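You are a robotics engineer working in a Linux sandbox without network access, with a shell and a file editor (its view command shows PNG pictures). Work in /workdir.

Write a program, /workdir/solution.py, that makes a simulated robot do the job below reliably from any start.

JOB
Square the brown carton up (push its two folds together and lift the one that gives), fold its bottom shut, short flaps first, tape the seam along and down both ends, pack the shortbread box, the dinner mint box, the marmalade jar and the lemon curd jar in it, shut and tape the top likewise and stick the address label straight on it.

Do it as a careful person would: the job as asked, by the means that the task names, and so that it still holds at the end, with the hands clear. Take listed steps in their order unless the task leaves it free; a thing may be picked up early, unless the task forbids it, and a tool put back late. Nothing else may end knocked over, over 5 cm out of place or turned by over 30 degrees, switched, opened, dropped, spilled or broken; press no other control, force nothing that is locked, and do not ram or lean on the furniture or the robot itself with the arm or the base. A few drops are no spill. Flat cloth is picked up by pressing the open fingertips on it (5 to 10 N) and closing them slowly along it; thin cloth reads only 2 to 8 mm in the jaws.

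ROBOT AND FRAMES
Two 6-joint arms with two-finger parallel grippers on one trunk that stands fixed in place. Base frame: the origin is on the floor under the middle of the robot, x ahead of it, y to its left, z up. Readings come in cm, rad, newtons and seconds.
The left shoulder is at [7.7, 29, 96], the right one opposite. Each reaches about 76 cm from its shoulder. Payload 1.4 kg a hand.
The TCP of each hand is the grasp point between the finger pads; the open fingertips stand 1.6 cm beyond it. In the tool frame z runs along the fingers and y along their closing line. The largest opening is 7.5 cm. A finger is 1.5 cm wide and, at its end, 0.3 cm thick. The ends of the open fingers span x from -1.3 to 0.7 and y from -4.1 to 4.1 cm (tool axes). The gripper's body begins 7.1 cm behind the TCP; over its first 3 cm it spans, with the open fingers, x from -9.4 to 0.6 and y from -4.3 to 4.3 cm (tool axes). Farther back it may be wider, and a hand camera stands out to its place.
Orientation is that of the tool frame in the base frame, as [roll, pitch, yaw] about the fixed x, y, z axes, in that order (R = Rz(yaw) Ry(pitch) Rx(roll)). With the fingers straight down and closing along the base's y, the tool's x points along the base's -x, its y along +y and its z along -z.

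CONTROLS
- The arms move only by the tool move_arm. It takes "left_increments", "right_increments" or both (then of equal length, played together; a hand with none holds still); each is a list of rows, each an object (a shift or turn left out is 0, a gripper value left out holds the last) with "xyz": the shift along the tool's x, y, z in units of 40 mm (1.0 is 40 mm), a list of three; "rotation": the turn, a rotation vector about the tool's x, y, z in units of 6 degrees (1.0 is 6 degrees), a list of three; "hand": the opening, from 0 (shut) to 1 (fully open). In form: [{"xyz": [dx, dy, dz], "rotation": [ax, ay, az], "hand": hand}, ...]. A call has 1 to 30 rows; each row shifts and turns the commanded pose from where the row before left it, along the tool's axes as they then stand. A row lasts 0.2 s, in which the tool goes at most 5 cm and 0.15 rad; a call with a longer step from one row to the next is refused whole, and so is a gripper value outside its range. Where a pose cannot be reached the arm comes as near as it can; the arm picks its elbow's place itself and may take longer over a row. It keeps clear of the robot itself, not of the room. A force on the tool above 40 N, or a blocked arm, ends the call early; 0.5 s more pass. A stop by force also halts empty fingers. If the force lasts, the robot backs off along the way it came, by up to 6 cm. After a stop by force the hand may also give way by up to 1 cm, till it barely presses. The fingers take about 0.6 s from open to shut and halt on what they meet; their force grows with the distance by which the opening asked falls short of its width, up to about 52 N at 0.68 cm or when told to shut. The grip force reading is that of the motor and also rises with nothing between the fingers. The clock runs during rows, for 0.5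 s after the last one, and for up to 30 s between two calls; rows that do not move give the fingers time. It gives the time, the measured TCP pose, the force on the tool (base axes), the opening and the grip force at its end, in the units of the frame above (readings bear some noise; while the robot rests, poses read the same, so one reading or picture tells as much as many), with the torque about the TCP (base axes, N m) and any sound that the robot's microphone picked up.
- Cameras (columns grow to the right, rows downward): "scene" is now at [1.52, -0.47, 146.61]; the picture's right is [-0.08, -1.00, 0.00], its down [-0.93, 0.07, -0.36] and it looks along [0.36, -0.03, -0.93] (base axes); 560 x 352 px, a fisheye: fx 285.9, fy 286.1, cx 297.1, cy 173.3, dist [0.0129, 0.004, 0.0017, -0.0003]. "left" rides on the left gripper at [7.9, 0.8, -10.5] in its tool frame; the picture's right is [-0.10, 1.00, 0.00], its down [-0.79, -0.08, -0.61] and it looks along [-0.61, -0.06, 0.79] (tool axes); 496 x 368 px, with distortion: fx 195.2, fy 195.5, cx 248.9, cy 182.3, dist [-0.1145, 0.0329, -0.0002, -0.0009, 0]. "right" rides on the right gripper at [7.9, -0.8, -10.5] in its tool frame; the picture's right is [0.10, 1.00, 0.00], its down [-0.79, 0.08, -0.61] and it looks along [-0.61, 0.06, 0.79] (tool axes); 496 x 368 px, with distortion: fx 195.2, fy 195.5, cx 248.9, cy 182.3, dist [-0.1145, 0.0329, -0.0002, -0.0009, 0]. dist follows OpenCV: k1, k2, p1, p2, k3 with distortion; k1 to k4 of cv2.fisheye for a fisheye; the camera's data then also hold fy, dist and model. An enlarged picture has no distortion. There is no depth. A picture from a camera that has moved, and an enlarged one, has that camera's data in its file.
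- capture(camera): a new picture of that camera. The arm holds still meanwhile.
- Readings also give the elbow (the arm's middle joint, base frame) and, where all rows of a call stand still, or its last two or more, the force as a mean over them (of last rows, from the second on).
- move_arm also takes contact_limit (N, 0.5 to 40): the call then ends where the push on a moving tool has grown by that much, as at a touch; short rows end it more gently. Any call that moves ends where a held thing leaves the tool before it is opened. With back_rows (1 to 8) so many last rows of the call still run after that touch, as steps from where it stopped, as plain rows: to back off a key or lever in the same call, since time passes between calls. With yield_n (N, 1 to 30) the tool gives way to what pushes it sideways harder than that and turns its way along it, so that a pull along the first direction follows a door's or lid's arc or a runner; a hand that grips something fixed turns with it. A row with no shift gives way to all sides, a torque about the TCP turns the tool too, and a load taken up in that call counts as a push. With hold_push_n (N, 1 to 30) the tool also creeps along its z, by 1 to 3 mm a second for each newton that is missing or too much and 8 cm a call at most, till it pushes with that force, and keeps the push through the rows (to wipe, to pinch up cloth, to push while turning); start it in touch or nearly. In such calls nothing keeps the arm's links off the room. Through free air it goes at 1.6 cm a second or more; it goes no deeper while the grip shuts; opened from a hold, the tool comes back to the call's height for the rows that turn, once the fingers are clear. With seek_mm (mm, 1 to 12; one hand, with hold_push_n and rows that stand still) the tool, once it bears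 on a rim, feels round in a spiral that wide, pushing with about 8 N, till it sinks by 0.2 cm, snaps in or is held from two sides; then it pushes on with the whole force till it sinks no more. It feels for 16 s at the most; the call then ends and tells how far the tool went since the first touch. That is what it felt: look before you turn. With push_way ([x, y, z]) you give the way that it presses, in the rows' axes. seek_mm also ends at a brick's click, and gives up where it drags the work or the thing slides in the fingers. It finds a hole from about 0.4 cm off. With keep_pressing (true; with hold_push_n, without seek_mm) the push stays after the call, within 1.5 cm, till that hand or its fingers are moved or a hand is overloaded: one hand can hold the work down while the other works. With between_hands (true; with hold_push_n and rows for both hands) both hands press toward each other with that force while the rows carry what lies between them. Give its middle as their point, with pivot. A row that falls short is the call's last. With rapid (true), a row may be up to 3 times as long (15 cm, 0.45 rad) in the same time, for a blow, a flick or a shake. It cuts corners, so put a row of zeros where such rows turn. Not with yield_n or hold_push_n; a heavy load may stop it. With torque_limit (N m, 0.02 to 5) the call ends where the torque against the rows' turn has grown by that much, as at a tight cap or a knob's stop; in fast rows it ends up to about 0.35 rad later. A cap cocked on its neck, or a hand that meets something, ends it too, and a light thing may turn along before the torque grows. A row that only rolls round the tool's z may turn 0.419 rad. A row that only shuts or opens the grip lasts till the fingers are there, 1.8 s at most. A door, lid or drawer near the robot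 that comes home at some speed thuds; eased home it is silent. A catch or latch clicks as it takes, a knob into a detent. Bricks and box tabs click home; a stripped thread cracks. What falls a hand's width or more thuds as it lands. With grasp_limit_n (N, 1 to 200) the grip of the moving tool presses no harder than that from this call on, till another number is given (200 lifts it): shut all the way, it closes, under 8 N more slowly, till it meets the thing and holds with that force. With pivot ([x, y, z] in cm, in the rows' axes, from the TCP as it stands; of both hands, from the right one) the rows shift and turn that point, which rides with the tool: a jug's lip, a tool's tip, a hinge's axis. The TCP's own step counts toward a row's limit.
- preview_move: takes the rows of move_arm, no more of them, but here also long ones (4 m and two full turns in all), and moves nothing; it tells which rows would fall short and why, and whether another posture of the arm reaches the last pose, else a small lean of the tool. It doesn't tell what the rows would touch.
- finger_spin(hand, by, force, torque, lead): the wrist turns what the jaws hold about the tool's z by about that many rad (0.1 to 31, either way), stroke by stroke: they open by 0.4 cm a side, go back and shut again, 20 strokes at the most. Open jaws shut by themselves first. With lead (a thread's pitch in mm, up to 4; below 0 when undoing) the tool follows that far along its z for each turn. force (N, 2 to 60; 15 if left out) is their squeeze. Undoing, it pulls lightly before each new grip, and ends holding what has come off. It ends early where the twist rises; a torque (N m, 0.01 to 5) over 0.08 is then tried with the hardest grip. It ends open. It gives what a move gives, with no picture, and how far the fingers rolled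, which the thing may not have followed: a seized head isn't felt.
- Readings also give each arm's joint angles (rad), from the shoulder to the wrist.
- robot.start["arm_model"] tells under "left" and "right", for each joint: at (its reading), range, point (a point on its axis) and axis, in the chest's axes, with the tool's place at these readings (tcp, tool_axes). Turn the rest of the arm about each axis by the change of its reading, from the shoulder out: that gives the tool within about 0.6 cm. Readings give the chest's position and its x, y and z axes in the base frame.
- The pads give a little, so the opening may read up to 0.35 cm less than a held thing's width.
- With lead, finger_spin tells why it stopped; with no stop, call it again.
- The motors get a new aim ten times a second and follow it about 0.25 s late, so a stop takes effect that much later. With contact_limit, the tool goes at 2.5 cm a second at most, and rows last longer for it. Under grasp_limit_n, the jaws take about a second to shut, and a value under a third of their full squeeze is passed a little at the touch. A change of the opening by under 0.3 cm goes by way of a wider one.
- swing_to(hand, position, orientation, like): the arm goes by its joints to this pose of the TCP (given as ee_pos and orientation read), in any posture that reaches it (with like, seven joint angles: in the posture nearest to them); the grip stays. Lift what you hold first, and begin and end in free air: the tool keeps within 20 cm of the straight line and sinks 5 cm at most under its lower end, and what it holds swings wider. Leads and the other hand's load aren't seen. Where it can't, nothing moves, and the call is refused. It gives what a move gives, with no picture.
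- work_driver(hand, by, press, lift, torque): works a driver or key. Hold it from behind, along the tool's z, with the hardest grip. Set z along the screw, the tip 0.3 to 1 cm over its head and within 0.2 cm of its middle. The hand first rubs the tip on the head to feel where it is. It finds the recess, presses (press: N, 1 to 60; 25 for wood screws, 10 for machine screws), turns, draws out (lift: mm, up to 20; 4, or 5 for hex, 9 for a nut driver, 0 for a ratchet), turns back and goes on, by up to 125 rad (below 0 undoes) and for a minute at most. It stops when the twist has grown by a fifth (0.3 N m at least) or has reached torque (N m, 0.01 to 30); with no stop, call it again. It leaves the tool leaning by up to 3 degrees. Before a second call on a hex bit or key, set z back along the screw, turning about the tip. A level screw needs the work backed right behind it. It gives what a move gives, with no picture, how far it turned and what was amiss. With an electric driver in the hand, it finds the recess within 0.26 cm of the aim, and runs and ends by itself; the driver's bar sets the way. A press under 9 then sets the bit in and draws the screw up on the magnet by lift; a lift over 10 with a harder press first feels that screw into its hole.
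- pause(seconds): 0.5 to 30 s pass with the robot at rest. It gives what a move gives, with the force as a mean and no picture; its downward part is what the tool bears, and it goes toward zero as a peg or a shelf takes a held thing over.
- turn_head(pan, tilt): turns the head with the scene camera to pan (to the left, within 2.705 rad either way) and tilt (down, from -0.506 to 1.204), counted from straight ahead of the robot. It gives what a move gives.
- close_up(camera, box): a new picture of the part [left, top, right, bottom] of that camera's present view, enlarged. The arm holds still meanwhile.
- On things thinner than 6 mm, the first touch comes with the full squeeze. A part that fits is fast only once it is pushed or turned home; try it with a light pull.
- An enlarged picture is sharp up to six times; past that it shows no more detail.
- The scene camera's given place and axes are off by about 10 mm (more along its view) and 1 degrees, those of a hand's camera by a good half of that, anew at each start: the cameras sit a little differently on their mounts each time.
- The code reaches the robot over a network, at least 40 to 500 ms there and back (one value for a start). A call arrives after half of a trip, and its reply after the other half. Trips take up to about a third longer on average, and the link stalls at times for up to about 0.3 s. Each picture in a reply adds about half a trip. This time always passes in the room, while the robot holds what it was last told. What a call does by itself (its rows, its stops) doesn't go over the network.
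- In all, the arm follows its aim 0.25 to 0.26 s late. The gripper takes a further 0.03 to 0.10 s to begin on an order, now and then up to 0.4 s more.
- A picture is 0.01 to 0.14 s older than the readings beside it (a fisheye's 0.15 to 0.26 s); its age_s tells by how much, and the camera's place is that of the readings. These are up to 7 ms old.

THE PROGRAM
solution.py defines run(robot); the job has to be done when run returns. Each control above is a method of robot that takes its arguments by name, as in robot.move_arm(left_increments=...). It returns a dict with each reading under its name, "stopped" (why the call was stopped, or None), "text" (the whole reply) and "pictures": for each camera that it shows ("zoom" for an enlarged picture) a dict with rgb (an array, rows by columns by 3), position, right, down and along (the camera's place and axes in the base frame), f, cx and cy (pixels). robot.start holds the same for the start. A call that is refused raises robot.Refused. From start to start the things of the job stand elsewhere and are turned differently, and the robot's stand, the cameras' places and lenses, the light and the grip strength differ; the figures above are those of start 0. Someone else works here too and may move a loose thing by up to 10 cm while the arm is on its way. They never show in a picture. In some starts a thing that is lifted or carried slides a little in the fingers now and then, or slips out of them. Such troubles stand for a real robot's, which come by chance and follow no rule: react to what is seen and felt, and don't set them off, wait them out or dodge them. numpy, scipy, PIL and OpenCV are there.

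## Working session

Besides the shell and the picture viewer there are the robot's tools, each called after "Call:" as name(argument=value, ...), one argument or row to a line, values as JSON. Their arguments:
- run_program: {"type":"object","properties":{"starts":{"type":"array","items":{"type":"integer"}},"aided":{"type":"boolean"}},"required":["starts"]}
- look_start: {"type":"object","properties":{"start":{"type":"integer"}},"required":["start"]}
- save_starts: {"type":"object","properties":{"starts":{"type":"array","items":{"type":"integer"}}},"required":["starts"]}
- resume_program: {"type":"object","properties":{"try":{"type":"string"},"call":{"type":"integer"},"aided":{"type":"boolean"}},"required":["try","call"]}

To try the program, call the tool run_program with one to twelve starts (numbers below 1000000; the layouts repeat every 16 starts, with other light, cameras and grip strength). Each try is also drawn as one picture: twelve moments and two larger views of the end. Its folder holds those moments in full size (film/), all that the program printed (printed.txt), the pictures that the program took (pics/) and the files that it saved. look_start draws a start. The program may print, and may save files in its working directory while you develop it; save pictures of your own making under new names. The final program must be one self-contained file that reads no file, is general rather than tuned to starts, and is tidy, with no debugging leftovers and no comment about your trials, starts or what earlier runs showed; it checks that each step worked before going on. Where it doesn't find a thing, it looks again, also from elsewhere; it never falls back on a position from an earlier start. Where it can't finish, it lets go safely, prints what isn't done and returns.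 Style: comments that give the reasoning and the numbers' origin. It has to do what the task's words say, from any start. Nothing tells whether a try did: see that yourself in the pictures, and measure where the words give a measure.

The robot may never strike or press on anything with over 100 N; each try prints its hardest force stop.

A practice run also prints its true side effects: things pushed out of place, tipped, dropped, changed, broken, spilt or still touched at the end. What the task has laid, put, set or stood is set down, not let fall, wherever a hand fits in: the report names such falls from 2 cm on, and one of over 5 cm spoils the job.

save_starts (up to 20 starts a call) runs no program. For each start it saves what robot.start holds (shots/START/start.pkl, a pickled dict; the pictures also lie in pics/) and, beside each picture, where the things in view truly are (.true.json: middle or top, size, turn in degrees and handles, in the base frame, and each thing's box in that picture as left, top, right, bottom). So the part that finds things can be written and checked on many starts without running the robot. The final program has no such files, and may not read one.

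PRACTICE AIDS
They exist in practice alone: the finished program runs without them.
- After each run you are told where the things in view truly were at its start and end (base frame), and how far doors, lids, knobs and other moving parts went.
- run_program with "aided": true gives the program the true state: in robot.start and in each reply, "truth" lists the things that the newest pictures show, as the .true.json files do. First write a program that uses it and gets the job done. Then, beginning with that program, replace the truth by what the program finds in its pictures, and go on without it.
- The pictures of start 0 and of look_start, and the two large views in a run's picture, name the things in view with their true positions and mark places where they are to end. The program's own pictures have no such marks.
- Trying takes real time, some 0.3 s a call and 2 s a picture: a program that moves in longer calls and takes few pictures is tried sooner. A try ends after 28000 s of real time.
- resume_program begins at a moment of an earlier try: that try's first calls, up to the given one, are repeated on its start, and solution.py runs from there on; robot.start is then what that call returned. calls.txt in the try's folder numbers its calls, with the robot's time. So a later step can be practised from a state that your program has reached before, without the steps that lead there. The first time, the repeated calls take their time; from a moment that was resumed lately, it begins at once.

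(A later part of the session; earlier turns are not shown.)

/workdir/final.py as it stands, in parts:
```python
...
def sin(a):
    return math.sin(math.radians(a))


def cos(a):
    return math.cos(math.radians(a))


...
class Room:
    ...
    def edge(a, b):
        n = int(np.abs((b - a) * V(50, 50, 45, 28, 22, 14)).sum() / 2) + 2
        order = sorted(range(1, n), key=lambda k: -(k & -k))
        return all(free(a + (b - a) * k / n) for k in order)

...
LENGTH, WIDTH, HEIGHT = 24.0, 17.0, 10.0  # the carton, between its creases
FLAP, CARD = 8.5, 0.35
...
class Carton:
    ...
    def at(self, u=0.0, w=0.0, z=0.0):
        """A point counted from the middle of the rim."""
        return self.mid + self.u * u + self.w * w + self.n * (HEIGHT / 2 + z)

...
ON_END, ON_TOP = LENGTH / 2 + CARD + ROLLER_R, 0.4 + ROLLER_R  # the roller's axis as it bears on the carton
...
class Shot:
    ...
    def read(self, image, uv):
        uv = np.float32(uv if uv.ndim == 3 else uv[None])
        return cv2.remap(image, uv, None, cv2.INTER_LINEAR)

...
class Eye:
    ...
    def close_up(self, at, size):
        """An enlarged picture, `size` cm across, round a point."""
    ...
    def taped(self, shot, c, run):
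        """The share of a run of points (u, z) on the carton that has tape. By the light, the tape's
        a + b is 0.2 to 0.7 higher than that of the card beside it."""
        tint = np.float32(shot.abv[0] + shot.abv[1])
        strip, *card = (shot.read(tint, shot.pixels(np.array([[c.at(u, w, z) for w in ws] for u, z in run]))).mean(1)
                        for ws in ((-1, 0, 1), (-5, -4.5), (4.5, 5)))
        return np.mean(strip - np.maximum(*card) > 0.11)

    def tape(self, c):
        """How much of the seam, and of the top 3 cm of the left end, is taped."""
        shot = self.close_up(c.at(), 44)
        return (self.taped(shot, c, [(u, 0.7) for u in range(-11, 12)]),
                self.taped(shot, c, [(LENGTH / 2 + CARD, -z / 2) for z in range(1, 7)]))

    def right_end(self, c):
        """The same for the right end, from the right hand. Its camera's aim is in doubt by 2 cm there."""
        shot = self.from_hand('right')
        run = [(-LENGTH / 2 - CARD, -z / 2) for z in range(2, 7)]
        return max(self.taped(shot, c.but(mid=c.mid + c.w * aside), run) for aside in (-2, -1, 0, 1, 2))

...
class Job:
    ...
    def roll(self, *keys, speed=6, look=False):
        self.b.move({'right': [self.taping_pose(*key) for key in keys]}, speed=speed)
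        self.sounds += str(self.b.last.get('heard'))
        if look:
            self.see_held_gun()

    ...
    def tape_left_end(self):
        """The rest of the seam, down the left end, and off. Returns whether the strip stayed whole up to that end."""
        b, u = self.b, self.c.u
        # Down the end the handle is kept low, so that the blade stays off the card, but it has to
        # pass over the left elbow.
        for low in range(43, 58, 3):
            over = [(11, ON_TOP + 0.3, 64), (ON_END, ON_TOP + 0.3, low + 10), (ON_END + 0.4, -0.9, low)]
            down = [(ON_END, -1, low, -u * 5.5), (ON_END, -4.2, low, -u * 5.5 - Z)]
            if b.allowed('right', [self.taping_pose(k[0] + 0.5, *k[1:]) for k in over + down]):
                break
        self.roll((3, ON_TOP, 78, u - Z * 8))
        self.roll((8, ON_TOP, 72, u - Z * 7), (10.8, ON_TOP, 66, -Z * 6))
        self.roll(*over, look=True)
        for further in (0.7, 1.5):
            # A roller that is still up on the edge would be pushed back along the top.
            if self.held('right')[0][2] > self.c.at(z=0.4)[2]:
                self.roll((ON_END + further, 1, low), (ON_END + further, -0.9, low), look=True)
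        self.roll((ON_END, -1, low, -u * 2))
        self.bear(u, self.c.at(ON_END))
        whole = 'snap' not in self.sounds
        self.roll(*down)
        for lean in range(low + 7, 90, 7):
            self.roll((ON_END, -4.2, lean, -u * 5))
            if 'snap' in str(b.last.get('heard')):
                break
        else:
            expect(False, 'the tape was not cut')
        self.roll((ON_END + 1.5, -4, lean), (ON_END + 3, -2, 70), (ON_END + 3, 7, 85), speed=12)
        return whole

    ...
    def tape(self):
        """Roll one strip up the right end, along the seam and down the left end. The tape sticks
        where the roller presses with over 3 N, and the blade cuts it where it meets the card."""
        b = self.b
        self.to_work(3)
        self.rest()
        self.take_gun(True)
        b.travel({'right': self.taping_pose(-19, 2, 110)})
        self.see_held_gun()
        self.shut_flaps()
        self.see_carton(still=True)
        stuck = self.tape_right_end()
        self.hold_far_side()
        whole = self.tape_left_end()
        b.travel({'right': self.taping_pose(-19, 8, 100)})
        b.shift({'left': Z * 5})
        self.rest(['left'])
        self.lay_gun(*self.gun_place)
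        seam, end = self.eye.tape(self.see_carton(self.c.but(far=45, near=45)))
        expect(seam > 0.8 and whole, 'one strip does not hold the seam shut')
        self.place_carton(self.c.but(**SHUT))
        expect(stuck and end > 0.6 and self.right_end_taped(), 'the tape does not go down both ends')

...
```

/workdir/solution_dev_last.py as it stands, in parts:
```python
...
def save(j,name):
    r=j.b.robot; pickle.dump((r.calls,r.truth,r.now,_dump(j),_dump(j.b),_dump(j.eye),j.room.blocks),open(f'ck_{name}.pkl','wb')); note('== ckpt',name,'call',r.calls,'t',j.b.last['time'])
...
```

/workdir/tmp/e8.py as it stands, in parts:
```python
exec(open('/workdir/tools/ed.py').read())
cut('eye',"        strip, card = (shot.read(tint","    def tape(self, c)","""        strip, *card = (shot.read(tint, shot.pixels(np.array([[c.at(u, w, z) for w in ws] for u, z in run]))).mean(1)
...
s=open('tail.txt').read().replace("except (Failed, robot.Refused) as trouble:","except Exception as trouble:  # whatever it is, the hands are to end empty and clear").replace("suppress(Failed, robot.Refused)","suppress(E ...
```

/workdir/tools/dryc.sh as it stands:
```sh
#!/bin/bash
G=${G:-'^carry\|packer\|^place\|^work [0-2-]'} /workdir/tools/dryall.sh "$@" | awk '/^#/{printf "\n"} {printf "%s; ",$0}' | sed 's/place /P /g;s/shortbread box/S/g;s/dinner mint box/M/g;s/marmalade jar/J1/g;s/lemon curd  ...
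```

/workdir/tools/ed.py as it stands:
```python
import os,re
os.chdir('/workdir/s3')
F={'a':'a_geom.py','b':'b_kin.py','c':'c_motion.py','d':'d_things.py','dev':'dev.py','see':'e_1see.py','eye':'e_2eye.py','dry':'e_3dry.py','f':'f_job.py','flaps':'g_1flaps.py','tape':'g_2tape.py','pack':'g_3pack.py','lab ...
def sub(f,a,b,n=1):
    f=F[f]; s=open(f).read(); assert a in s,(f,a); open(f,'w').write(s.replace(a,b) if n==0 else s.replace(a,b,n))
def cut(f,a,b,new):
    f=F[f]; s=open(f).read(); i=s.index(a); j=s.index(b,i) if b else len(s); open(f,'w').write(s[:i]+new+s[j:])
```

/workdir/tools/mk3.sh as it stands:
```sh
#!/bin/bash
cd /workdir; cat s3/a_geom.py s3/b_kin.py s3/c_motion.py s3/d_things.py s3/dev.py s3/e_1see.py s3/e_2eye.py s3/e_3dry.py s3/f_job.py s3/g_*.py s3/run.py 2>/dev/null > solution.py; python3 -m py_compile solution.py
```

```bash
cd /workdir && grep -n "def see_held_gun" -A14 s3/g_2tape.py; grep -n "def roll" -A10 s3/g_2tape.py; cat > tmp/gap2.py <<'E'
import re,glob,numpy as np
def vec(s): return np.array([float(x) for x in s.split()])
rows=[]
for run in sorted(sum((glob.glob(f'/workdir/runs/{r}_start*') for r in ('067','071','074','077','080','081')),[])):
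    L=open(run+'/log.txt',errors='ignore').read().split('\n')
    for i,l in enumerate(L):
        if re.match(r'roll \d+ \[10.8',l):
            seg=[]
            for x in L[i:i+22]:
                seg.append(x)
                if re.match(r'roll \d+ \[13.6 -4.2',x): break
            rolls=[re.match(r'roll (\d+) \[(.*?)\] \[(.*?)\]',x) for x in seg]; rolls=[(int(m[1]),vec(m[2]),vec(m[3])) for m in rolls if m]
            g=[re.match(r'\s+gun (\S+) moved \[(.*?)\] \[(.*?)\](?: err \[(.*?)\])?',x) for x in seg]; g=[m for m in g if m]
            h=[x.strip() for x in seg if 'heard' in x]
            pg=[re.match(r'\s+gun (\S+) moved \[(.*?)\] \[(.*?)\](?: err \[(.*?)\])?',x) for x in L[i-8:i]]; pg=[m for m in pg if m]
            rows.append(('snap' in ''.join(h),f"{run[-11:].replace('_start',' ')} {rolls[0][0]:3d} top{rolls[0][2]} over{rolls[1][2]} mv[{g[0][2] if g else ''}] err[{g[0][4] if g else ''}] touch{rolls[-2][2]} low{rolls[-1][1][2]:.0f} dn{rolls[-1][2]} {[x[10:] for x in h]}"))
for r in sorted(rows,key=lambda r:not r[0])[:60]: print(re.sub(r' +',' ',r[1]))
print(len(rows))
E
python3 tmp/gap2.py
```

```text
64:    def see_held_gun(self):
65-        found = self.eye.held_gun(*self.held('right'))
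66-        told_gun(self, found)
67-        if found[0] > 0.6:
68-            self.hold('right', 'gun', *found[1:])
69-
70-    def gun_stand(self):
71-        """A free place, well right of the carton, where the gun lies turned so that the hand can take it either way."""
72-        home, R0 = self.poses['gun']
73-        gauge, best = self.room.gauge(ignore=['gun', 'table']), (-99, None)
74-        for turn in range(20, 81, 6):
75-            R = rot(Z, turn) @ R0
76-            for dx in range(-16, 9, 3):
77-                for dy in range(-8, 13, 2):
78-                    roller = home + R0 @ GUN_MIDDLE + V(dx, dy, 0) - R @ GUN_MIDDLE
128:    def roll(self, *keys, speed=6, look=False):
129-        self.b.move({'right': [self.taping_pose(*key) for key in keys]}, speed=speed)
130-        self.sounds += str(self.b.last.get('heard'))
131-        told_roll(self, keys[-1], look)
132-        if look:
133-            self.see_held_gun()
134-
135-    def bear(self, way, at):
136-        """The roller has met the carton: along that direction it is at a known point."""
137-        roller, R = self.held('right')
138-        self.hold('right', 'gun', roller + way * np.clip((at - roller) @ way, -1.5, 1.5), R)
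071 14 193 top[10. -0.3 1.7] over[14.5 0.5 -0.5] mv[1.3 0.6 1.1] err[0.1 0.4 0.5] touch[13.9 0.2 -1. ] low43 dn[13.5 -0. -3.9] ['snap, rip']
071 14 366 top[10.3 -0.2 1.6] over[14.6 0.6 -0.7] mv[1.5 0.3 1.3] err[-0.1 0.4 0.5] touch[13.9 0.1 -1.1] low43 dn[13.5 -0.1 -4.2] ['snap, rip, snap, rip']
071 21 270 top[ 9.9 -0.1 1.8] over[14.6 0.4 -0.9] mv[1.1 0.1 0.8] err[0.3 0.1 0.5] touch[13.8 0.4 -1. ] low43 dn[13.4 -0. -4.1] ['snap, rip, rip']
071 21 453 top[ 9.8 -0.2 1.9] over[14.4 0.7 -0.2] mv[ 0.8 -0.1 0.5] err[0.2 0.1 0.7] touch[13.4 0.1 -0.7] low43 dn[13.4 -0.2 -3.9] ['snap, rip, rip']
080 46 314 top[10.2 -0.1 1.7] over[14.6 0.5 -0.8] mv[1.4 0.1 1. ] err[0.1 0.4 0.4] touch[13.6 0. -0.9] low43 dn[13.6 -0.3 -4. ] ['snap, rip']
080 49 533 top[10.1 0.1 2.4] over[13.7 -0.5 -0.9] mv[ 0.6 0.8 -0.4] err[ 0.2 -0.1 0.9] touch[13. -0.6 -1.2] low43 dn[13.4 -0.8 -4. ] ['rip', 'rip, snap, rip']
081 53 144 top[ 9.9 -0.2 1.7] over[14.4 0.3 -1. ] mv[ 0.7 -0. 0.7] err[0.1 0.1 0.2] touch[13.7 0. -0.9] low43 dn[13.1 -0.5 -4. ] ['snap, rip, rip']
081 65 333 top[ 9.9 -0.7 1.1] over[14.1 0. -0.9] mv[1.2 0.4 0.9] err[0. 0.1 0.3] touch[13.3 0. -0.8] low43 dn[13.4 -0.2 -4. ] ['snap, rip, rip']
067 10 150 top[10.1 -0.3 1.8] over[14. 0. -0.5] mv[-0.9 -0.3 -0.4] err[ 0.3 -0.2 -0.2] touch[12.9 -0.4 -0.4] low43 dn[13.2 -0.3 -3.8] ['rip', 'rip']
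067 10 342 top[10.5 -0.6 1.6] over[14. 0.1 -0.3] mv[-0.8 -0.2 -0.4] err[ 0.4 -0.2 -0.3] touch[12.8 -0.5 -0.1] low43 dn[13.3 -0.4 -3.6] ['rip, rip']
067 11 164 top[10. -0.1 1.8] over[13.7 -0.1 -0.6] mv[-0.6 -0.2 -0.2] err[ 0.4 -0. -0.1] touch[13.3 -0.2 -1. ] low43 dn[13.4 -0. -4.1] ['rip']
067 11 336 top[10.2 -0.2 1.5] over[13.9 0.3 -0.6] mv[-0.2 -0.2 -0.2] err[ 0.3 -0.1 -0.2] touch[12.8 -0.1 -0.6] low43 dn[13.3 0.1 -3.9] ['rip, rip']
/067 4 214 top[10.1 -0.2 1.7] over[14. -0. -0.6] mv[-0.5 0. -0.4] err[ 0.4 -0.1 -0.3] touch[12.9 -0.5 -0.6] low43 dn[13.2 -0.2 -3.8] ['rip, rip']
/067 4 360 top[10.1 -0.1 1.7] over[13.7 -0.1 -0.6] mv[-0.5 0. -0.5] err[ 0.2 -0.2 -0.2] touch[12.9 -0.4 -0.6] low43 dn[13.3 -0.3 -4. ] ['rip', 'rip']
/067 9 191 top[10.4 0.1 1.8] over[14.2 0.3 -0.6] mv[ 0.1 -0.3 0.3] err[0.2 0.1 0. ] touch[13.4 0. -1. ] low43 dn[13.4 0. -4. ] ['rip']
/067 9 458 top[10.5 -0. 1.9] over[14.1 0.4 -0.5] mv[ 0.1 -0.2 0.3] err[0.1 0.2 0.1] touch[13.4 0.1 -0.8] low43 dn[13.4 0.1 -3.9] ['rip, rip']
071 13 191 top[10.1 -0.3 1.7] over[13.9 -0.1 -0.5] mv[-0.5 0.1 -0. ] err[ 0.2 0. -0. ] touch[13.4 -0.2 -0.6] low43 dn[13.3 -0.1 -3.8] ['rip, rip']
071 13 396 top[10.3 -0.9 1.5] over[13.7 -0.1 -0.2] mv[-0.2 0.2 -0.2] err[ 0.3 -0.1 -0. ] touch[12.8 -0.5 -0.2] low43 dn[13.2 -0.4 -3.6] ['rip, rip']
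071 15 130 top[10.1 -0. 1.9] over[13.8 -0. -0.8] mv[-0.5 0.3 -0.5] err[ 0.4 -0.2 -0.1] touch[13. -0.3 -0.8] low43 dn[13.3 -0.2 -4. ] ['rip', 'rip']
071 15 309 top[10.1 0. 1.9] over[13.9 -0.1 -0.8] mv[-0.4 0.3 -0.6] err[ 0.3 -0.3 -0.1] touch[12.9 -0.5 -0.9] low43 dn[13.3 -0.5 -4. ] ['rip']
071 16 182 top[ 9.9 -0.1 2.1] over[13.9 -0.2 -0.5] mv[ 0. 0.6 -0.3] err[-0.1 0.2 0.1] touch[13.5 -0.2 -0.8] low43 dn[13.3 -0.4 -3.8] ['rip']
071 16 385 top[10.3 -0.2 2. ] over[13.7 -0.1 -0.3] mv[ 0.1 -0.1 -0.1] err[ 0.2 -0.2 0.4] touch[13.1 -0.3 -0.5] low43 dn[13.4 -0.2 -3.9] ['rip']
071 22 155 top[10.2 0.1 1.8] over[13.9 0.3 -0.5] mv[-0.6 -0.1 -0.2] err[ 0.3 -0.2 -0.1] touch[12.8 -0.1 -0.7] low43 dn[13.3 -0.1 -3.9] ['rip, rip']
071 22 343 top[10.3 -0.6 1.3] over[13.6 0.3 -0.5] mv[-0.6 -0. -0.2] err[ 0.4 -0.1 -0.3] touch[12.7 -0.1 -0.6] low43 dn[13.3 -0.1 -3.9] ['rip, rip']
074 12 145 top[10.2 -0.1 2.1] over[14.6 0.1 -0.8] mv[0.8 0.1 0.3] err[0.1 0.5 0.1] touch[13.8 -0. -0.7] low43 dn[13.1 -0.3 -3.8] ['rip']
074 12 378 top[10.6 -0.2 1.9] over[14. 0.5 1. ] mv[ 1.1 -0.2 0.5] err[0.1 0.2 0.3] touch[12.9 0.2 1.2] low43 dn[ 5.8 -4.1 1.6] ['rip']
074 18 142 top[10.2 -0.2 2. ] over[13.8 -0.3 -0.5] mv[-0.8 0.4 -0.8] err[ 0.3 -0.4 -0.1] touch[13.1 -0.8 -0.7] low43 dn[13.2 -0.6 -4.1] ['rip', 'rip']
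074 18 348 top[10.1 -0.3 2. ] over[13.9 -0.5 -0.5] mv[-1.1 0.5 -0.9] err[ 0.3 -0. 0. ] touch[13.1 -0.6 -0.5] low43 dn[13.2 -0.7 -3.8] ['rip, rip']
074 19 140 top[10.4 0. 2.2] over[14. -0.2 -0.5] mv[-1. 0.2 -0.9] err[ 0.3 -0.5 0.1] touch[13.1 -0.3 -0.4] low43 dn[13.3 -0.5 -3.6] ['rip']
074 19 338 top[10.5 -0.3 2. ] over[14.1 -0.3 -0.5] mv[-0.9 -0. -0.9] err[ 0.3 -0.5 0.1] touch[12.9 -0.7 -0.5] low43 dn[13.3 -0.8 -3.9] ['rip, rip']
074 22 156 top[10.3 -0.2 1.8] over[14.1 -0. -0.4] mv[-0.6 -0.2 -0.2] err[ 0.4 -0.1 -0.1] touch[12.9 -0.4 -0.5] low43 dn[13.1 -0.4 -3.6] ['rip, rip']
074 22 345 top[10.4 -0.7 1.3] over[14.3 0.1 -0.1] mv[-0.5 -0. -0.1] err[ 0.4 -0. -0.2] touch[12.7 -0.4 -0.4] low43 dn[13.2 -0.3 -3.6] ['rip, rip']
074 23 152 top[9.9 0.2 2. ] over[13.6 -0.1 -0.6] mv[-0.4 0.4 -0.6] err[ 0.1 -0.1 0. ] touch[13.1 -0.4 -0.8] low43 dn[13.1 -0.2 -3.9] ['rip', 'rip']
074 23 335 top[10.2 -0.2 1.9] over[13.7 0.1 -0.5] mv[-0.3 0.4 -0.6] err[ 0. -0.4 0. ] touch[12.9 -0.2 -0.6] low43 dn[13.3 0. -3.8] ['rip', 'rip']
074 24 167 top[10.2 -0.2 1.6] over[13.9 -0.1 -0.6] mv[-1.2 -0.1 -0.6] err[ 0.5 -0.7 -0.3] touch[12.8 -0.4 -0.6] low43 dn[13.2 -0.2 -3.9] ['rip, rip']
074 24 348 top[ 9.8 -0.3 1.7] over[13.7 -0.1 -0.8] mv[-1.4 -0.1 -0.7] err[ 0.4 -0.7 -0.3] touch[12.7 -0.3 -0.6] low43 dn[13.2 -0.2 -4. ] ['rip, rip']
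074 25 175 top[10.1 -0.2 1.7] over[14. 0.1 -0.6] mv[ 0.2 -0.3 0.6] err[0.3 0.3 0. ] touch[13.2 -0.1 -0.7] low43 dn[13.3 -0.2 -3.8] ['rip, rip']
074 25 365 top[10. -0.5 1.3] over[14. 0.1 -0.6] mv[ 0.8 -0.2 1. ] err[ 0.3 0. -0.1] touch[13.1 -0. -0.5] low43 dn[13.4 -0.2 -4. ] ['rip, rip']
077 26 142 top[10.1 0.1 1.8] over[13.7 0.1 -0.6] mv[-1. -0.5 -0.4] err[ 0.3 -0.5 0. ] touch[12.8 -0.3 -0.6] low43 dn[13.2 0. -3.8] ['rip', 'rip']
077 26 306 top[10.2 0. 1.6] over[13.9 0.1 -0.8] mv[-0.8 -0.3 -0.5] err[ 0.2 -0.5 -0.3] touch[12.6 -0.4 -0.7] low43 dn[13.2 -0.1 -4.2] ['rip, rip']
077 27 140 top[10. 0.1 1.9] over[13.8 0.2 -0.7] mv[-0.5 -0. -0.2] err[ 0.4 -0. 0. ] touch[13.4 -0. -0.8] low43 dn[13.4 0.1 -4.1] ['rip']
077 27 293 top[ 9.9 -0.3 1.5] over[13.9 0. -0.6] mv[-0.2 -0.2 -0.2] err[ 0.4 0. -0.3] touch[12.8 -0.2 -0.5] low43 dn[13.3 -0.1 -3.9] ['rip, rip']
077 28 179 top[10.4 -0.3 1.9] over[14.3 0.2 -0.8] mv[0.9 0.2 0.5] err[0.1 0.3 0.3] touch[13.6 0.1 -1. ] low43 dn[13.1 -0.2 -3.7] ['rip, rip']
077 28 510 top[10.1 0. 1.9] over[13.8 0.3 1. ] mv[ 1. -0.4 0.5] err[0.1 0.1 0.3] touch[12.5 0.5 1.4] low43 dn[ 5.7 -3.9 1.6] ['rip', 'rip']
077 29 154 top[ 9.9 -0.1 1.7] over[13.9 -0. -0.9] mv[-0.3 0.1 -0.1] err[ 0.4 -0. -0. ] touch[13.4 -0.3 -0.7] low43 dn[13.3 -0.2 -4. ] ['rip, rip']
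077 29 370 top[ 9.7 -0.4 1.5] over[13.5 -0.1 -0.6] mv[-0.2 0.1 -0.2] err[ 0.3 -0.1 -0.2] touch[12.8 -0.5 -0.9] low43 dn[13.2 -0.3 -3.9] ['rip, rip']
077 31 164 top[10.2 0. 1.9] over[13.8 -0.1 -0.7] mv[-0.4 0.3 -0.5] err[ 0.3 -0.4 -0. ] touch[12.9 -0.4 -0.7] low43 dn[13.2 -0.3 -4.1] ['rip, rip']
077 31 338 top[ 9.9 -0.2 1.7] over[13.6 -0.1 -0.6] mv[-0.4 0.3 -0.6] err[ 0.3 -0.3 -0.3] touch[12.8 -0.4 -0.7] low43 dn[13.2 -0.2 -4. ] ['rip, rip']
077 32 161 top[10. -0.3 1.9] over[13.8 0. -0.5] mv[0.5 0. 0.1] err[ 0.2 -0. 0.2] touch[13.1 0.2 -0.5] low43 dn[13.4 0. -3.7] ['rip', 'rip, rip']
077 32 372 top[10.2 -0.2 1.8] over[13.8 -0.1 -0.5] mv[ 0.3 0.2 -0.1] err[ 0.1 -0.2 0.2] touch[13. -0.2 -0.5] low43 dn[13.4 -0.3 -3.9] ['rip, rip']
077 36 267 top[10. 0.3 1.8] over[13.6 0.1 -0.7] mv[-0.5 0.1 -0.3] err[ 0.2 -0.2 -0. ] touch[13.1 -0.1 -1. ] low43 dn[13.2 -0. -4. ] ['rip, rip']
077 36 450 top[9.9 0.2 1.7] over[13.3 0.1 -0.9] mv[-0.3 0.1 -0.3] err[ 0.3 -0.4 0.1] touch[12.9 -0.1 -0.6] low43 dn[13.3 0.1 -4.1] ['rip, rip']
077 37 144 top[ 9.9 -0.3 1.8] over[14.4 0.3 -1. ] mv[ 0.6 -0.2 0.7] err[ 0.1 -0. 0.2] touch[13.7 -0. -0.8] low43 dn[13.2 -0.4 -3.9] ['rip', 'rip, rip']
077 37 355 top[10.3 0.2 2.1] over[13.9 -0. -0.8] mv[ 0.8 0.2 -0.1] err[0. 0.1 0.4] touch[13.1 0.2 -0.9] low43 dn[13.4 -0.2 -4. ] ['rip']
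080 20 173 top[9.9 0. 1.7] over[13.7 0.2 -0.6] mv[-0.3 0.1 -0.2] err[ 0.3 -0.3 -0.1] touch[13.1 0. -0.6] low43 dn[13.2 0. -3.9] ['rip, rip']
080 20 323 top[ 9.9 -0.2 1.6] over[13.6 0. -0.5] mv[-0.2 0.1 -0.2] err[ 0.3 -0.3 -0. ] touch[12.8 -0.3 -0.5] low43 dn[13.3 -0.2 -3.9] ['rip, rip']
080 34 142 top[10.3 -0.1 2.1] over[14.1 -0.3 -0.6] mv[-0.7 0.3 -0.7] err[ 0.4 -0.3 -0. ] touch[13. -0.7 -0.6] low43 dn[13.2 -0.6 -3.8] ['rip', 'rip']
080 34 327 top[10.3 -0.1 2.1] over[13.9 -0.4 -0.7] mv[-1.1 0.1 -0.9] err[ 0.3 -0.3 0. ] touch[12.9 -0.6 -0.5] low43 dn[13.2 -0.7 -3.8] ['rip, rip']
080 35 130 top[10.4 0.4 2.1] over[14. -0.1 -0.7] mv[-1.2 0.3 -0.9] err[ 0.3 -0.2 0.1] touch[13.1 -0.3 -0.8] low43 dn[13.3 -0.2 -4.1] ['rip']
080 35 315 top[10.3 0.4 2. ] over[13.8 -0.1 -0.8] mv[-0.8 0.3 -0.9] err[ 0.3 -0.3 -0. ] touch[12.9 -0.5 -1. ] low43 dn[13.4 -0.2 -4.1] ['rip']
101
```

```bash
cd /workdir && cp -r s3 s3_bak_1715 && cp final.py final_082.py && cat s3/run.py && python3 - <<'E'
exec(open('/workdir/tools/ed.py').read())
sub('tape','''        self.roll((3, ON_TOP, 78, u - Z * 8))
        self.roll((8, ON_TOP, 72, u - Z * 7), (10.8, ON_TOP, 66, -Z * 6))
''','''        self.roll((3, ON_TOP, 78, u - Z * 8))
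        # The strip parts if about 4 cm of it go round the edge unpressed, so the roller is looked at
        # and pressed on to 1 cm before the edge. It trails its command by 0.6 cm.
        self.roll((8, ON_TOP, 72, u - Z * 7), look=True)
        self.roll((11.5, ON_TOP, 66, -Z * 6))
''')
sub('tape','over = [(11, ON_TOP + 0.3, 64),','over = [(11.6, ON_TOP + 0.3, 64),')
sub('tape','''        whole = 'snap' not in self.sounds
        self.roll(*down)
''','''        self.roll(*down)
        whole = 'snap' not in self.sounds
''')
sub('tape','Returns whether the strip stayed whole up to that end."""','Returns whether the strip stayed whole till its cut."""')
sub('eye','''        """How much of the seam, and of the top 3 cm of the left end, is taped."""
        shot = self.close_up(c.at(), 44)
        return (self.taped(shot, c, [(u, 0.7) for u in range(-11, 12)]),
                self.taped(shot, c, [(LENGTH / 2 + CARD, -z / 2) for z in range(1, 7)]))
''','''        """How much of the seam is taped, and how much of the way round the left edge and 3 cm down that end."""
        shot = self.close_up(c.at(), 44)
        end = [(u, 0.7) for u in (11, 11.5, 12)] + [(LENGTH / 2 + CARD, -z / 2) for z in range(1, 7)]
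        return self.taped(shot, c, [(u, 0.7) for u in range(-11, 12)]), self.taped(shot, c, end)
''')
sub('tape','stuck and end > 0.6 and','stuck and end > 0.8 and')
E
grep -n "== ckpt 1[012]" runs/081_start65/log.txt runs/080_start46/log.txt; grep -n "== ckpt [345]" runs/081_start53/log.txt runs/071_start14/log.txt; sed -n '/def tape(self)/,$p' s3/g_2tape.py
```

```text
UPTO = 99
def run(robot, begin=0):
    job = Job(Count(robot)) if not begin else restore(robot, *begin)
    steps = [('find the things', job.survey),
             ('square the carton up', job.square_up),
             ('stand it on its top', lambda: job.attempt(job.stand_up)),
             ('fold the bottom shut', lambda: job.fold_flaps(135)),
             ('turn the tape gun round', lambda: job.attempt(job.turn_gun)),
             ('tape the bottom', lambda: job.attempt(job.tape)),
             ('turn the carton over', job.turn_over),
             *[(f'pack the {name}', lambda name=name: job.attempt(job.pack, name, tries=6)) for name in SLOTS],
             ('fold the top shut', lambda: job.fold_flaps(117)),
             ('tape the top', lambda: job.attempt(job.tape)),
             ('put the tape gun back', lambda: job.attempt(job.put_gun_back)),
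             ('stick the label on', job.stick_label)]
    steps = steps[:UPTO + 1]
    if begin: steps = steps[begin[1] + 1:]
    for k, (_, step) in enumerate(steps):
        try:
            step()
            save(job, k + (begin[1] + 1 if begin else 0))
        except Exception as trouble:
            import traceback; note('FAILED' if isinstance(trouble, Failed) else 'CRASH', trouble if isinstance(trouble, Failed) else traceback.format_exc()[-900:])
            print(f'Stopped because {trouble}. Not done: ' + ', '.join(name for name, _ in steps[k:]))
            with suppress(Failed, robot.Refused):
                job.let_go()
            return
    note('DONE')
    print('The carton is packed, taped and labelled.')
runs/081_start65/log.txt:171:== ckpt 10 call 263 t 593.6
runs/081_start65/log.txt:198:== ckpt 11 call 298 t 674.7
runs/081_start65/log.txt:243:== ckpt 12 call 354 t 801.4
runs/080_start46/log.txt:168:== ckpt 10 call 256 t 526.6
runs/080_start46/log.txt:189:== ckpt 11 call 286 t 602.8
runs/080_start46/log.txt:226:== ckpt 12 call 332 t 703.7
runs/081_start53/log.txt:76:== ckpt 3 call 103 t 221.1
runs/081_start53/log.txt:82:== ckpt 4 call 116 t 243.4
runs/081_start53/log.txt:159:== ckpt 5 call 222 t 489.6
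runs/071_start14/log.txt:110:== ckpt 3 call 153 t 264.2
runs/071_start14/log.txt:115:== ckpt 4 call 165 t 282.7
runs/071_start14/log.txt:151:== ckpt 5 call 210 t 379.7
    def tape(self):
        """Roll one strip up the right end, along the seam and down the left end. The tape sticks
        where the roller presses with over 3 N, and the blade cuts it where it meets the card."""
        b = self.b
        self.to_work(3)
        self.rest()
        self.take_gun(True)
        b.travel({'right': self.taping_pose(-19, 2, 110)})
        self.see_held_gun()
        self.shut_flaps()
        self.see_carton(still=True)
        stuck = self.tape_right_end()
        self.hold_far_side()
        whole = self.tape_left_end()
        b.travel({'right': self.taping_pose(-19, 8, 100)})
        b.shift({'left': Z * 5})
        self.rest(['left'])
        self.lay_gun(*self.gun_place)
        seam, end = self.eye.tape(self.see_carton(self.c.but(far=45, near=45)))
        note('tape', seam, end, stuck, whole)
        expect(seam > 0.8 and whole, 'one strip does not hold the seam shut')
        self.place_carton(self.c.but(**SHUT))
        expect(stuck and end > 0.8 and self.right_end_taped(), 'the tape does not go down both ends')
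```

```bash
cd /workdir && tools/mk3.sh && sed -i "s/^UPTO = 99/UPTO = 5/; s/^def run(robot, begin=0):/def run(robot, begin=('081_start53', 4)):/" solution.py && grep -n "^UPTO\|^def run" solution.py
```

```text
2429:UPTO = 5
2430:def run(robot, begin=('081_start53', 4)):
```

Call:
resume_program(
  try="081_start53",
  call=116,
  aided=true,
)

```text
start 53: the program ran to its end; ended at 364 s after 51 calls; force stops 0; side effects: none; picture: runs/083_start53/film.png
truly, at the start (base frame, cm): brown carton middle [40.7, -13.1, 74.2], turned -108.0 degrees; shortbread box middle [57.0, 5.1, 75.8], turned -64.0 degrees; brown carton inside top [36.5, -11.7, 82.8], turned -108.0 degrees; dinner mint box middle [59.6, -24.6, 75.5], turned 108.0 degrees; marmalade jar middle [31.9, 11.4, 77.0], turned 9.0 degrees; lemon curd jar middle [45.8, 7.7, 77.0], turned -3.0 degrees; address label middle [58.1, -38.3, 81.5], turned -103.0 degrees; microwave timer dial middle [48.0, 31.6, 100.7], turned to 0.0 degrees (shut 0.0, open 300.0); microwave power dial middle [48.0, 31.6, 110.4], turned to 180.0 degrees (shut 0.0, open 180.0); microwave door middle [50.8, 54.6, 105.1], turned to 0.0 degrees (shut 0.0, open 100.0); brown carton right bottom flap middle [25.8, -29.7, 74.5], turned to -0.0 degrees (shut 90.0, open 0.0); brown carton right wall middle [34.3, -32.6, 74.5], turned to 2.0 degrees (shut 90.0, open 0.0); brown carton back bottom flap middle [26.5, -26.3, 75.2], turned to 0.0 degrees (shut 90.0, open 0.0); red tape gun middle [44.4, -57.5, 76.9], turned -8.0 degrees; brown carton back wall middle [35.4, -29.2, 75.2], turned to 178.0 degrees (shut 90.0, open 0.0); brown carton right top flap middle [42.9, -35.4, 74.5], turned to -0.0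 degrees (shut 90.0, open 0.0)
truly, at the end (base frame, cm): brown carton middle [33.1, -21.7, 87.6], turned -55.0 degrees; shortbread box middle [57.0, 5.1, 75.8], turned -64.0 degrees; brown carton inside top [40.1, -16.6, 92.1], turned -55.0 degrees; dinner mint box middle [42.8, 15.9, 75.5], turned 168.0 degrees; marmalade jar middle [31.9, 11.4, 77.0], turned 9.0 degrees; lemon curd jar middle [45.8, 7.7, 77.0], turned -3.0 degrees; address label middle [58.1, -38.3, 81.5], turned -103.0 degrees; microwave timer dial middle [48.0, 31.6, 100.7], turned to 0.0 degrees (shut 0.0, open 300.0); microwave power dial middle [48.0, 31.6, 110.4], turned to 180.0 degrees (shut 0.0, open 180.0); brown carton front bottom flap middle [36.6, -19.2, 92.7], turned to 90.1 degrees (shut 90.0, open 0.0); brown carton right bottom flap middle [44.8, -23.1, 92.3], turned to 89.9 degrees (shut 90.0, open 0.0); microwave door middle [50.8, 54.6, 105.1], turned to 0.0 degrees (shut 0.0, open 100.0); brown carton right wall middle [47.3, -26.7, 87.6], turned to 89.1 degrees (shut 90.0, open 0.0); red tape gun middle [36.9, -57.2, 76.9], turned 12.0 degrees; brown carton front top flap middle [33.1, -21.7, 78.3], turned to 0.7 degrees (shut 90.0, open 0.0); brown carton back bottom flap middle [43.8, -14.3, 92.7], turned to 90.1 degrees (shut 90.0, open 0.0)
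truly, parts that move: microwave timer dial turns from 0 (shut) to 300 (open) degrees: 0 at the start, 0 to 0 on the way, 0 at the end; microwave power dial turns from 0 (shut) to 180 (open) degrees: 180 at the start, 180 to 180 on the way, 180 at the end; microwave door turns from 0 (shut) to 100 (open) degrees: 0 at the start, 0 to 0 on the way, 0 at the end; brown carton right bottom flap turns from 90 (shut) to 0 (open) degrees: -0 at the start, -0 to 149.8 on the way, 89.9 at the end; brown carton right wall turns from 90 (shut) to 0 (open) degrees: 2 at the start, 2 to 135 on the way, 89.1 at the end; brown carton back bottom flap turns from 90 (shut) to 0 (open) degrees: 0 at the start, -1.5 to 90.3 on the way, 90.1 at the end; brown carton back wall turns from 90 (shut) to 0 (open) degrees: 178 at the start, 45 to 178 on the way, 90.9 at the end; brown carton right top flap turns from 90 (shut) to 0 (open) degrees: -0 at the start, -0 to -0 on the way, -0 at the end
The carton is packed, taped and labelled.
```

```bash
cd /workdir; cut -c1-140 runs/083_start53/log.txt | sed -n '/\[-3\. /,$p'; python3 - <<'E'
from PIL import Image
import glob
f=sorted(glob.glob('/workdir/runs/083_start53/pics/*_zoom.png'))[-1]; print(f); Image.open(f).save('/workdir/tmp/v.png')
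E
```

```text
roll 137 [-3.   1.6 80. ] [-2.9 -0.1  1.2]
   gun 0.7 moved [0.2 0.4 0.4] [ 1. -0. -3.] err [ 0.3  0.9 -0.4]
  preview every row is in reach
  heard 143 rip
roll 143 [ 3.   1.6 78. ] [3.2 0.4 1.7]
  heard 144 rip, rip
roll 144 [ 8.   1.6 72. ] [8.5 0.3 1.7]
   gun 0.4 moved [-0.7 -1.4 -0.1] [-3.  0. -5.] err [-0.9 -0.1 -0.5]
  heard 146 rip
roll 146 [11.5  1.6 66. ] [10.7 -0.1  1.7]
  heard 147 rip
roll 147 [14.  -0.9 43. ] [14.6  0.2 -1.2]
   gun 0.76 moved [ 0.8 -0.4  0.7] [-5. -1.  3.] err [0.2 0.  0.2]
roll 149 [13.6 -1.  43. ] [13.5 -0.1 -1.1]
  heard 150 rip, rip
roll 150 [13.6 -4.2 43. ] [13.3 -0.3 -4. ]
  heard 151 snap
roll 151 [13.6 -4.2 50. ] [13.3 -0.2 -4.1]
roll 152 [16.6  7.  85. ] [17.1  0.4  6.6]
   gun 0.95 moved [ 0.4  0.3 -1.5] [ 4.  3. -2.] err [ 0.3 -0.  -0.1]
  laid [-0.3  0.   0. ] [-0.4  0.  -0.3]
  see#163 0.86 [ 40.4 -17.   87.2] 126 n1 a89 [90, 86, 91, 90] | err [ 0.2 -0.2 -0.4] 0 a89 [90, 90, 90, 90] res 0.0
tape 1.0 1.0 True True
== ckpt 5 call 167 t 363.5
DONE
/workdir/runs/083_start53/pics/200_zoom.png
```

View /workdir/tmp/v.png

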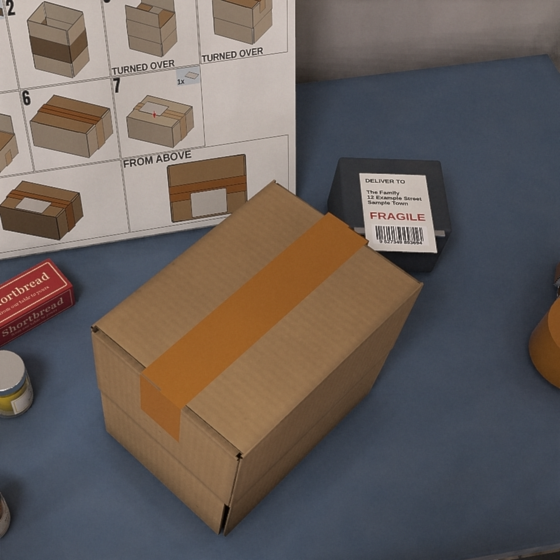

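```bash
cd /workdir && cat > tmp/gap3.py <<'E'
import re,glob,numpy as np
def vec(s): return np.array([float(x) for x in s.split()])
G=lambda x:re.match(r'\s+gun (\S+) moved \[(.*?)\] \[(.*?)\] err \[(.*?)\]',x)
rows=[]
for run in sorted(sum((glob.glob(f'/workdir/runs/{r}_start*') for r in ('067','071','074','077','080','081')),[])):
    L=open(run+'/log.txt',errors='ignore').read().split('\n')
    for i,l in enumerate(L):
        if re.match(r'roll \d+ \[10.8',l):
            m=[re.match(r'\s*see#\d+ \S+ \[.*?\] (\S+) .*err \[(.*?)\]',x) for x in L[:i]]; m=[x for x in m if x][-1]
            a=np.radians(float(m[1])); u=np.array([np.cos(a),np.sin(a),0]); cerr=vec(m[2])@u
            top=vec(re.match(r'roll \d+ \[.*?\] \[(.*?)\]',l)[1])[0]
            g=[G(x) for x in L[i:i+5] if G(x)]; p=[G(x) for x in L[i-9:i] if G(x)]
            if not g or not p: continue
            e2=(vec(g[0][4])-vec(g[0][2]))@u; e1=(vec(p[-1][4])-(0 if float(p[-1][1])>.6 else 1)*vec(p[-1][2]))@u
            seg=''.join(x for x in L[i:i+9] if 'heard' in x)
            rows.append((top-e2+cerr,top-e1+cerr,top,bool(re.search(r'heard \d+ snap, rip',seg)),run[-11:]))
rows.sort()
for r in rows[:16]+rows[-12:]: print('%.1f %.1f %.1f'%r[:3],r[3],r[4])
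print(len(rows),np.mean([r[0] for r in rows]),np.std([r[0] for r in rows]))
E
python3 tmp/gap3.py; grep -n "def __init__" -A12 s3/f_job.py | head -30
```

```text
8.6 9.1 9.9 False 080_start44
9.1 8.8 9.9 True 071_start21
9.1 9.2 9.8 True 071_start21
9.1 9.1 9.9 False 077_start37
9.2 9.5 10.0 True 071_start14
9.2 9.0 9.9 True 081_start53
9.2 8.7 9.9 True 081_start65
9.3 10.2 10.1 False 077_start28
9.3 9.8 10.2 True 080_start46
9.3 10.4 10.2 False 080_start44
9.3 10.5 10.4 False 080_start44
9.3 9.8 10.3 True 071_start14
9.4 9.7 10.2 False 074_start12
9.5 9.5 10.1 False 081_start60
9.5 10.7 10.4 False 080_start44
9.5 10.3 10.2 False 081_start57
11.2 10.4 9.8 False 074_start24
11.2 10.5 10.4 False 074_start22
11.3 10.2 10.2 False 081_start51
11.3 10.4 10.1 False 074_start18
11.3 10.6 10.3 False 071_start22
11.3 10.3 10.2 False 074_start18
11.3 10.5 10.4 False 080_start35
11.3 10.5 10.3 True 080_start34
11.4 10.4 10.4 False 074_start19
11.4 10.3 10.2 False 074_start24
11.4 10.4 10.3 True 080_start35
11.6 10.8 10.5 False 074_start19
101 10.34265232497194 0.7034437187375299
27:    def __init__(self, robot):
28-        self.b = Arms(robot)
29-        self.room = self.b.room
30-        self.eye = Eye(self.b)
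31-        self.c = None     # the carton
32-        self.poses = {}   # origin and axes of each loose thing, where it was last seen or put down
33-        self.holds = {}   # for each hand that carries something: its name, origin and axes in the tool's axes
34-        self.packer, self.gun_home, self.gun_place = 'left', None, None
35-        self.tip_height = -0.05  # of the right fingertip over the flat carton's right crease
36-        self.patch = None  # where its left crease lay at first
37-        self.sounds = ''  # what was heard since the roller was set on
38-        self.label_turn = None  # how the right hand is turned, once it has pinched the label
39-
```

```bash
cd /workdir && python3 - <<'E'
exec(open('/workdir/tools/ed.py').read())
sub('tape','''        # The strip parts if about 4 cm of it go round the edge unpressed, so the roller is looked at
        # and pressed on to 1 cm before the edge. It trails its command by 0.6 cm.
        self.roll((8, ON_TOP, 72, u - Z * 7), look=True)
        self.roll((11.5, ON_TOP, 66, -Z * 6))
''','''        self.roll((8, ON_TOP, 72, u - Z * 7), (self.press_to, ON_TOP, 66, -Z * 6))
''')
sub('tape','over = [(11.6, ON_TOP + 0.3, 64),','over = [(self.press_to + 0.2, ON_TOP + 0.3, 64),')
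sub('tape','''        whole = 'snap' not in self.sounds
''','''        whole = 'snap' not in self.sounds
        if 'snap' in str(b.last.get('heard')):
            # Too much tape went round the edge unpressed, so the roller is further back than it reads.
            self.press_to = 11.7
''')
sub('f','''        self.sounds = ''  # what was heard since the roller was set on
''','''        self.sounds = ''  # what was heard since the roller was set on
        self.press_to = 11.2  # how far along the seam it presses: short of the edge by the doubt in its place
''')
E
tools/mk3.sh && W=70 G='FAILED\|CRASH\|AGAIN\|DONE' timeout 100 tools/dryc.sh 5 13; python3 tools/strip.py && diff final_082.py final.py; cp solution.py solution_dev_last.py; cp final.py solution.py
```

```text
#5 dry ok 755 s 292 calls; DONE; 
#13 dry ok 788 s 321 calls; DONE; 
2281 lines, longest 121 over 120: 1
1020c1020
<         """How much of the seam, and of the top 3 cm of the left end, is taped."""
---
>         """How much of the seam is taped, and how much of the way round the left edge and 3 cm down that end."""
1022,1023c1022,1023
<         return (self.taped(shot, c, [(u, 0.7) for u in range(-11, 12)]),
<                 self.taped(shot, c, [(LENGTH / 2 + CARD, -z / 2) for z in range(1, 7)]))
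---
>         end = [(u, 0.7) for u in (11, 11.5, 12)] + [(LENGTH / 2 + CARD, -z / 2) for z in range(1, 7)]
>         return self.taped(shot, c, [(u, 0.7) for u in range(-11, 12)]), self.taped(shot, c, end)
1106a1107
>         self.press_to = 11.2  # how far along the seam it presses: short of the edge by the doubt in its place
1858c1859
<         """The rest of the seam, down the left end, and off. Returns whether the strip stayed whole up to that end."""
---
>         """The rest of the seam, down the left end, and off. Returns whether the strip stayed whole till its cut."""
1863c1864
<             over = [(11, ON_TOP + 0.3, 64), (ON_END, ON_TOP + 0.3, low + 10), (ON_END + 0.4, -0.9, low)]
---
>             over = [(self.press_to + 0.2, ON_TOP + 0.3, 64), (ON_END, ON_TOP + 0.3, low + 10), (ON_END + 0.4, -0.9, low)]
1868c1869
<         self.roll((8, ON_TOP, 72, u - Z * 7), (10.8, ON_TOP, 66, -Z * 6))
---
>         self.roll((8, ON_TOP, 72, u - Z * 7), (self.press_to, ON_TOP, 66, -Z * 6))
1876d1876
<         whole = 'snap' not in self.sounds
1877a1878,1881
>         whole = 'snap' not in self.sounds
>         if 'snap' in str(b.last.get('heard')):
>             # Too much tape went round the edge unpressed, so the roller is further back than it reads.
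>             self.press_to = 11.7
1918c1922
<         expect(stuck and end > 0.6 and self.right_end_taped(), 'the tape does not go down both ends')
---
>         expect(stuck and end > 0.8 and self.right_end_taped(), 'the tape does not go down both ends')
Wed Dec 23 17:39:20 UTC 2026
```

```bash
cd /workdir && python3 - <<'E'
exec(open('/workdir/tools/ed.py').read())
sub('tape','''            over = [(self.press_to + 0.2, ON_TOP + 0.3, 64), (ON_END, ON_TOP + 0.3, low + 10), (ON_END + 0.4, -0.9, low)]
''','''            over = [(self.press_to + 0.2, ON_TOP + 0.3, 64), (ON_END, ON_TOP + 0.3, low + 10),
                    (ON_END + 0.4, -0.9, low)]
''')
sub('eye','''"""The same for the right end, from the right hand. Its camera's aim is in doubt by 2 cm there."""''','''"""How much of the right end's top 3 cm is taped. The right hand camera's aim is in doubt by 2 cm there."""''')
E
python3 tools/strip.py && cp final.py solution.py && python3 -m py_compile solution.py && cmp final.py solution.py
```

```text
2282 lines, longest 120 over 120: 0
```

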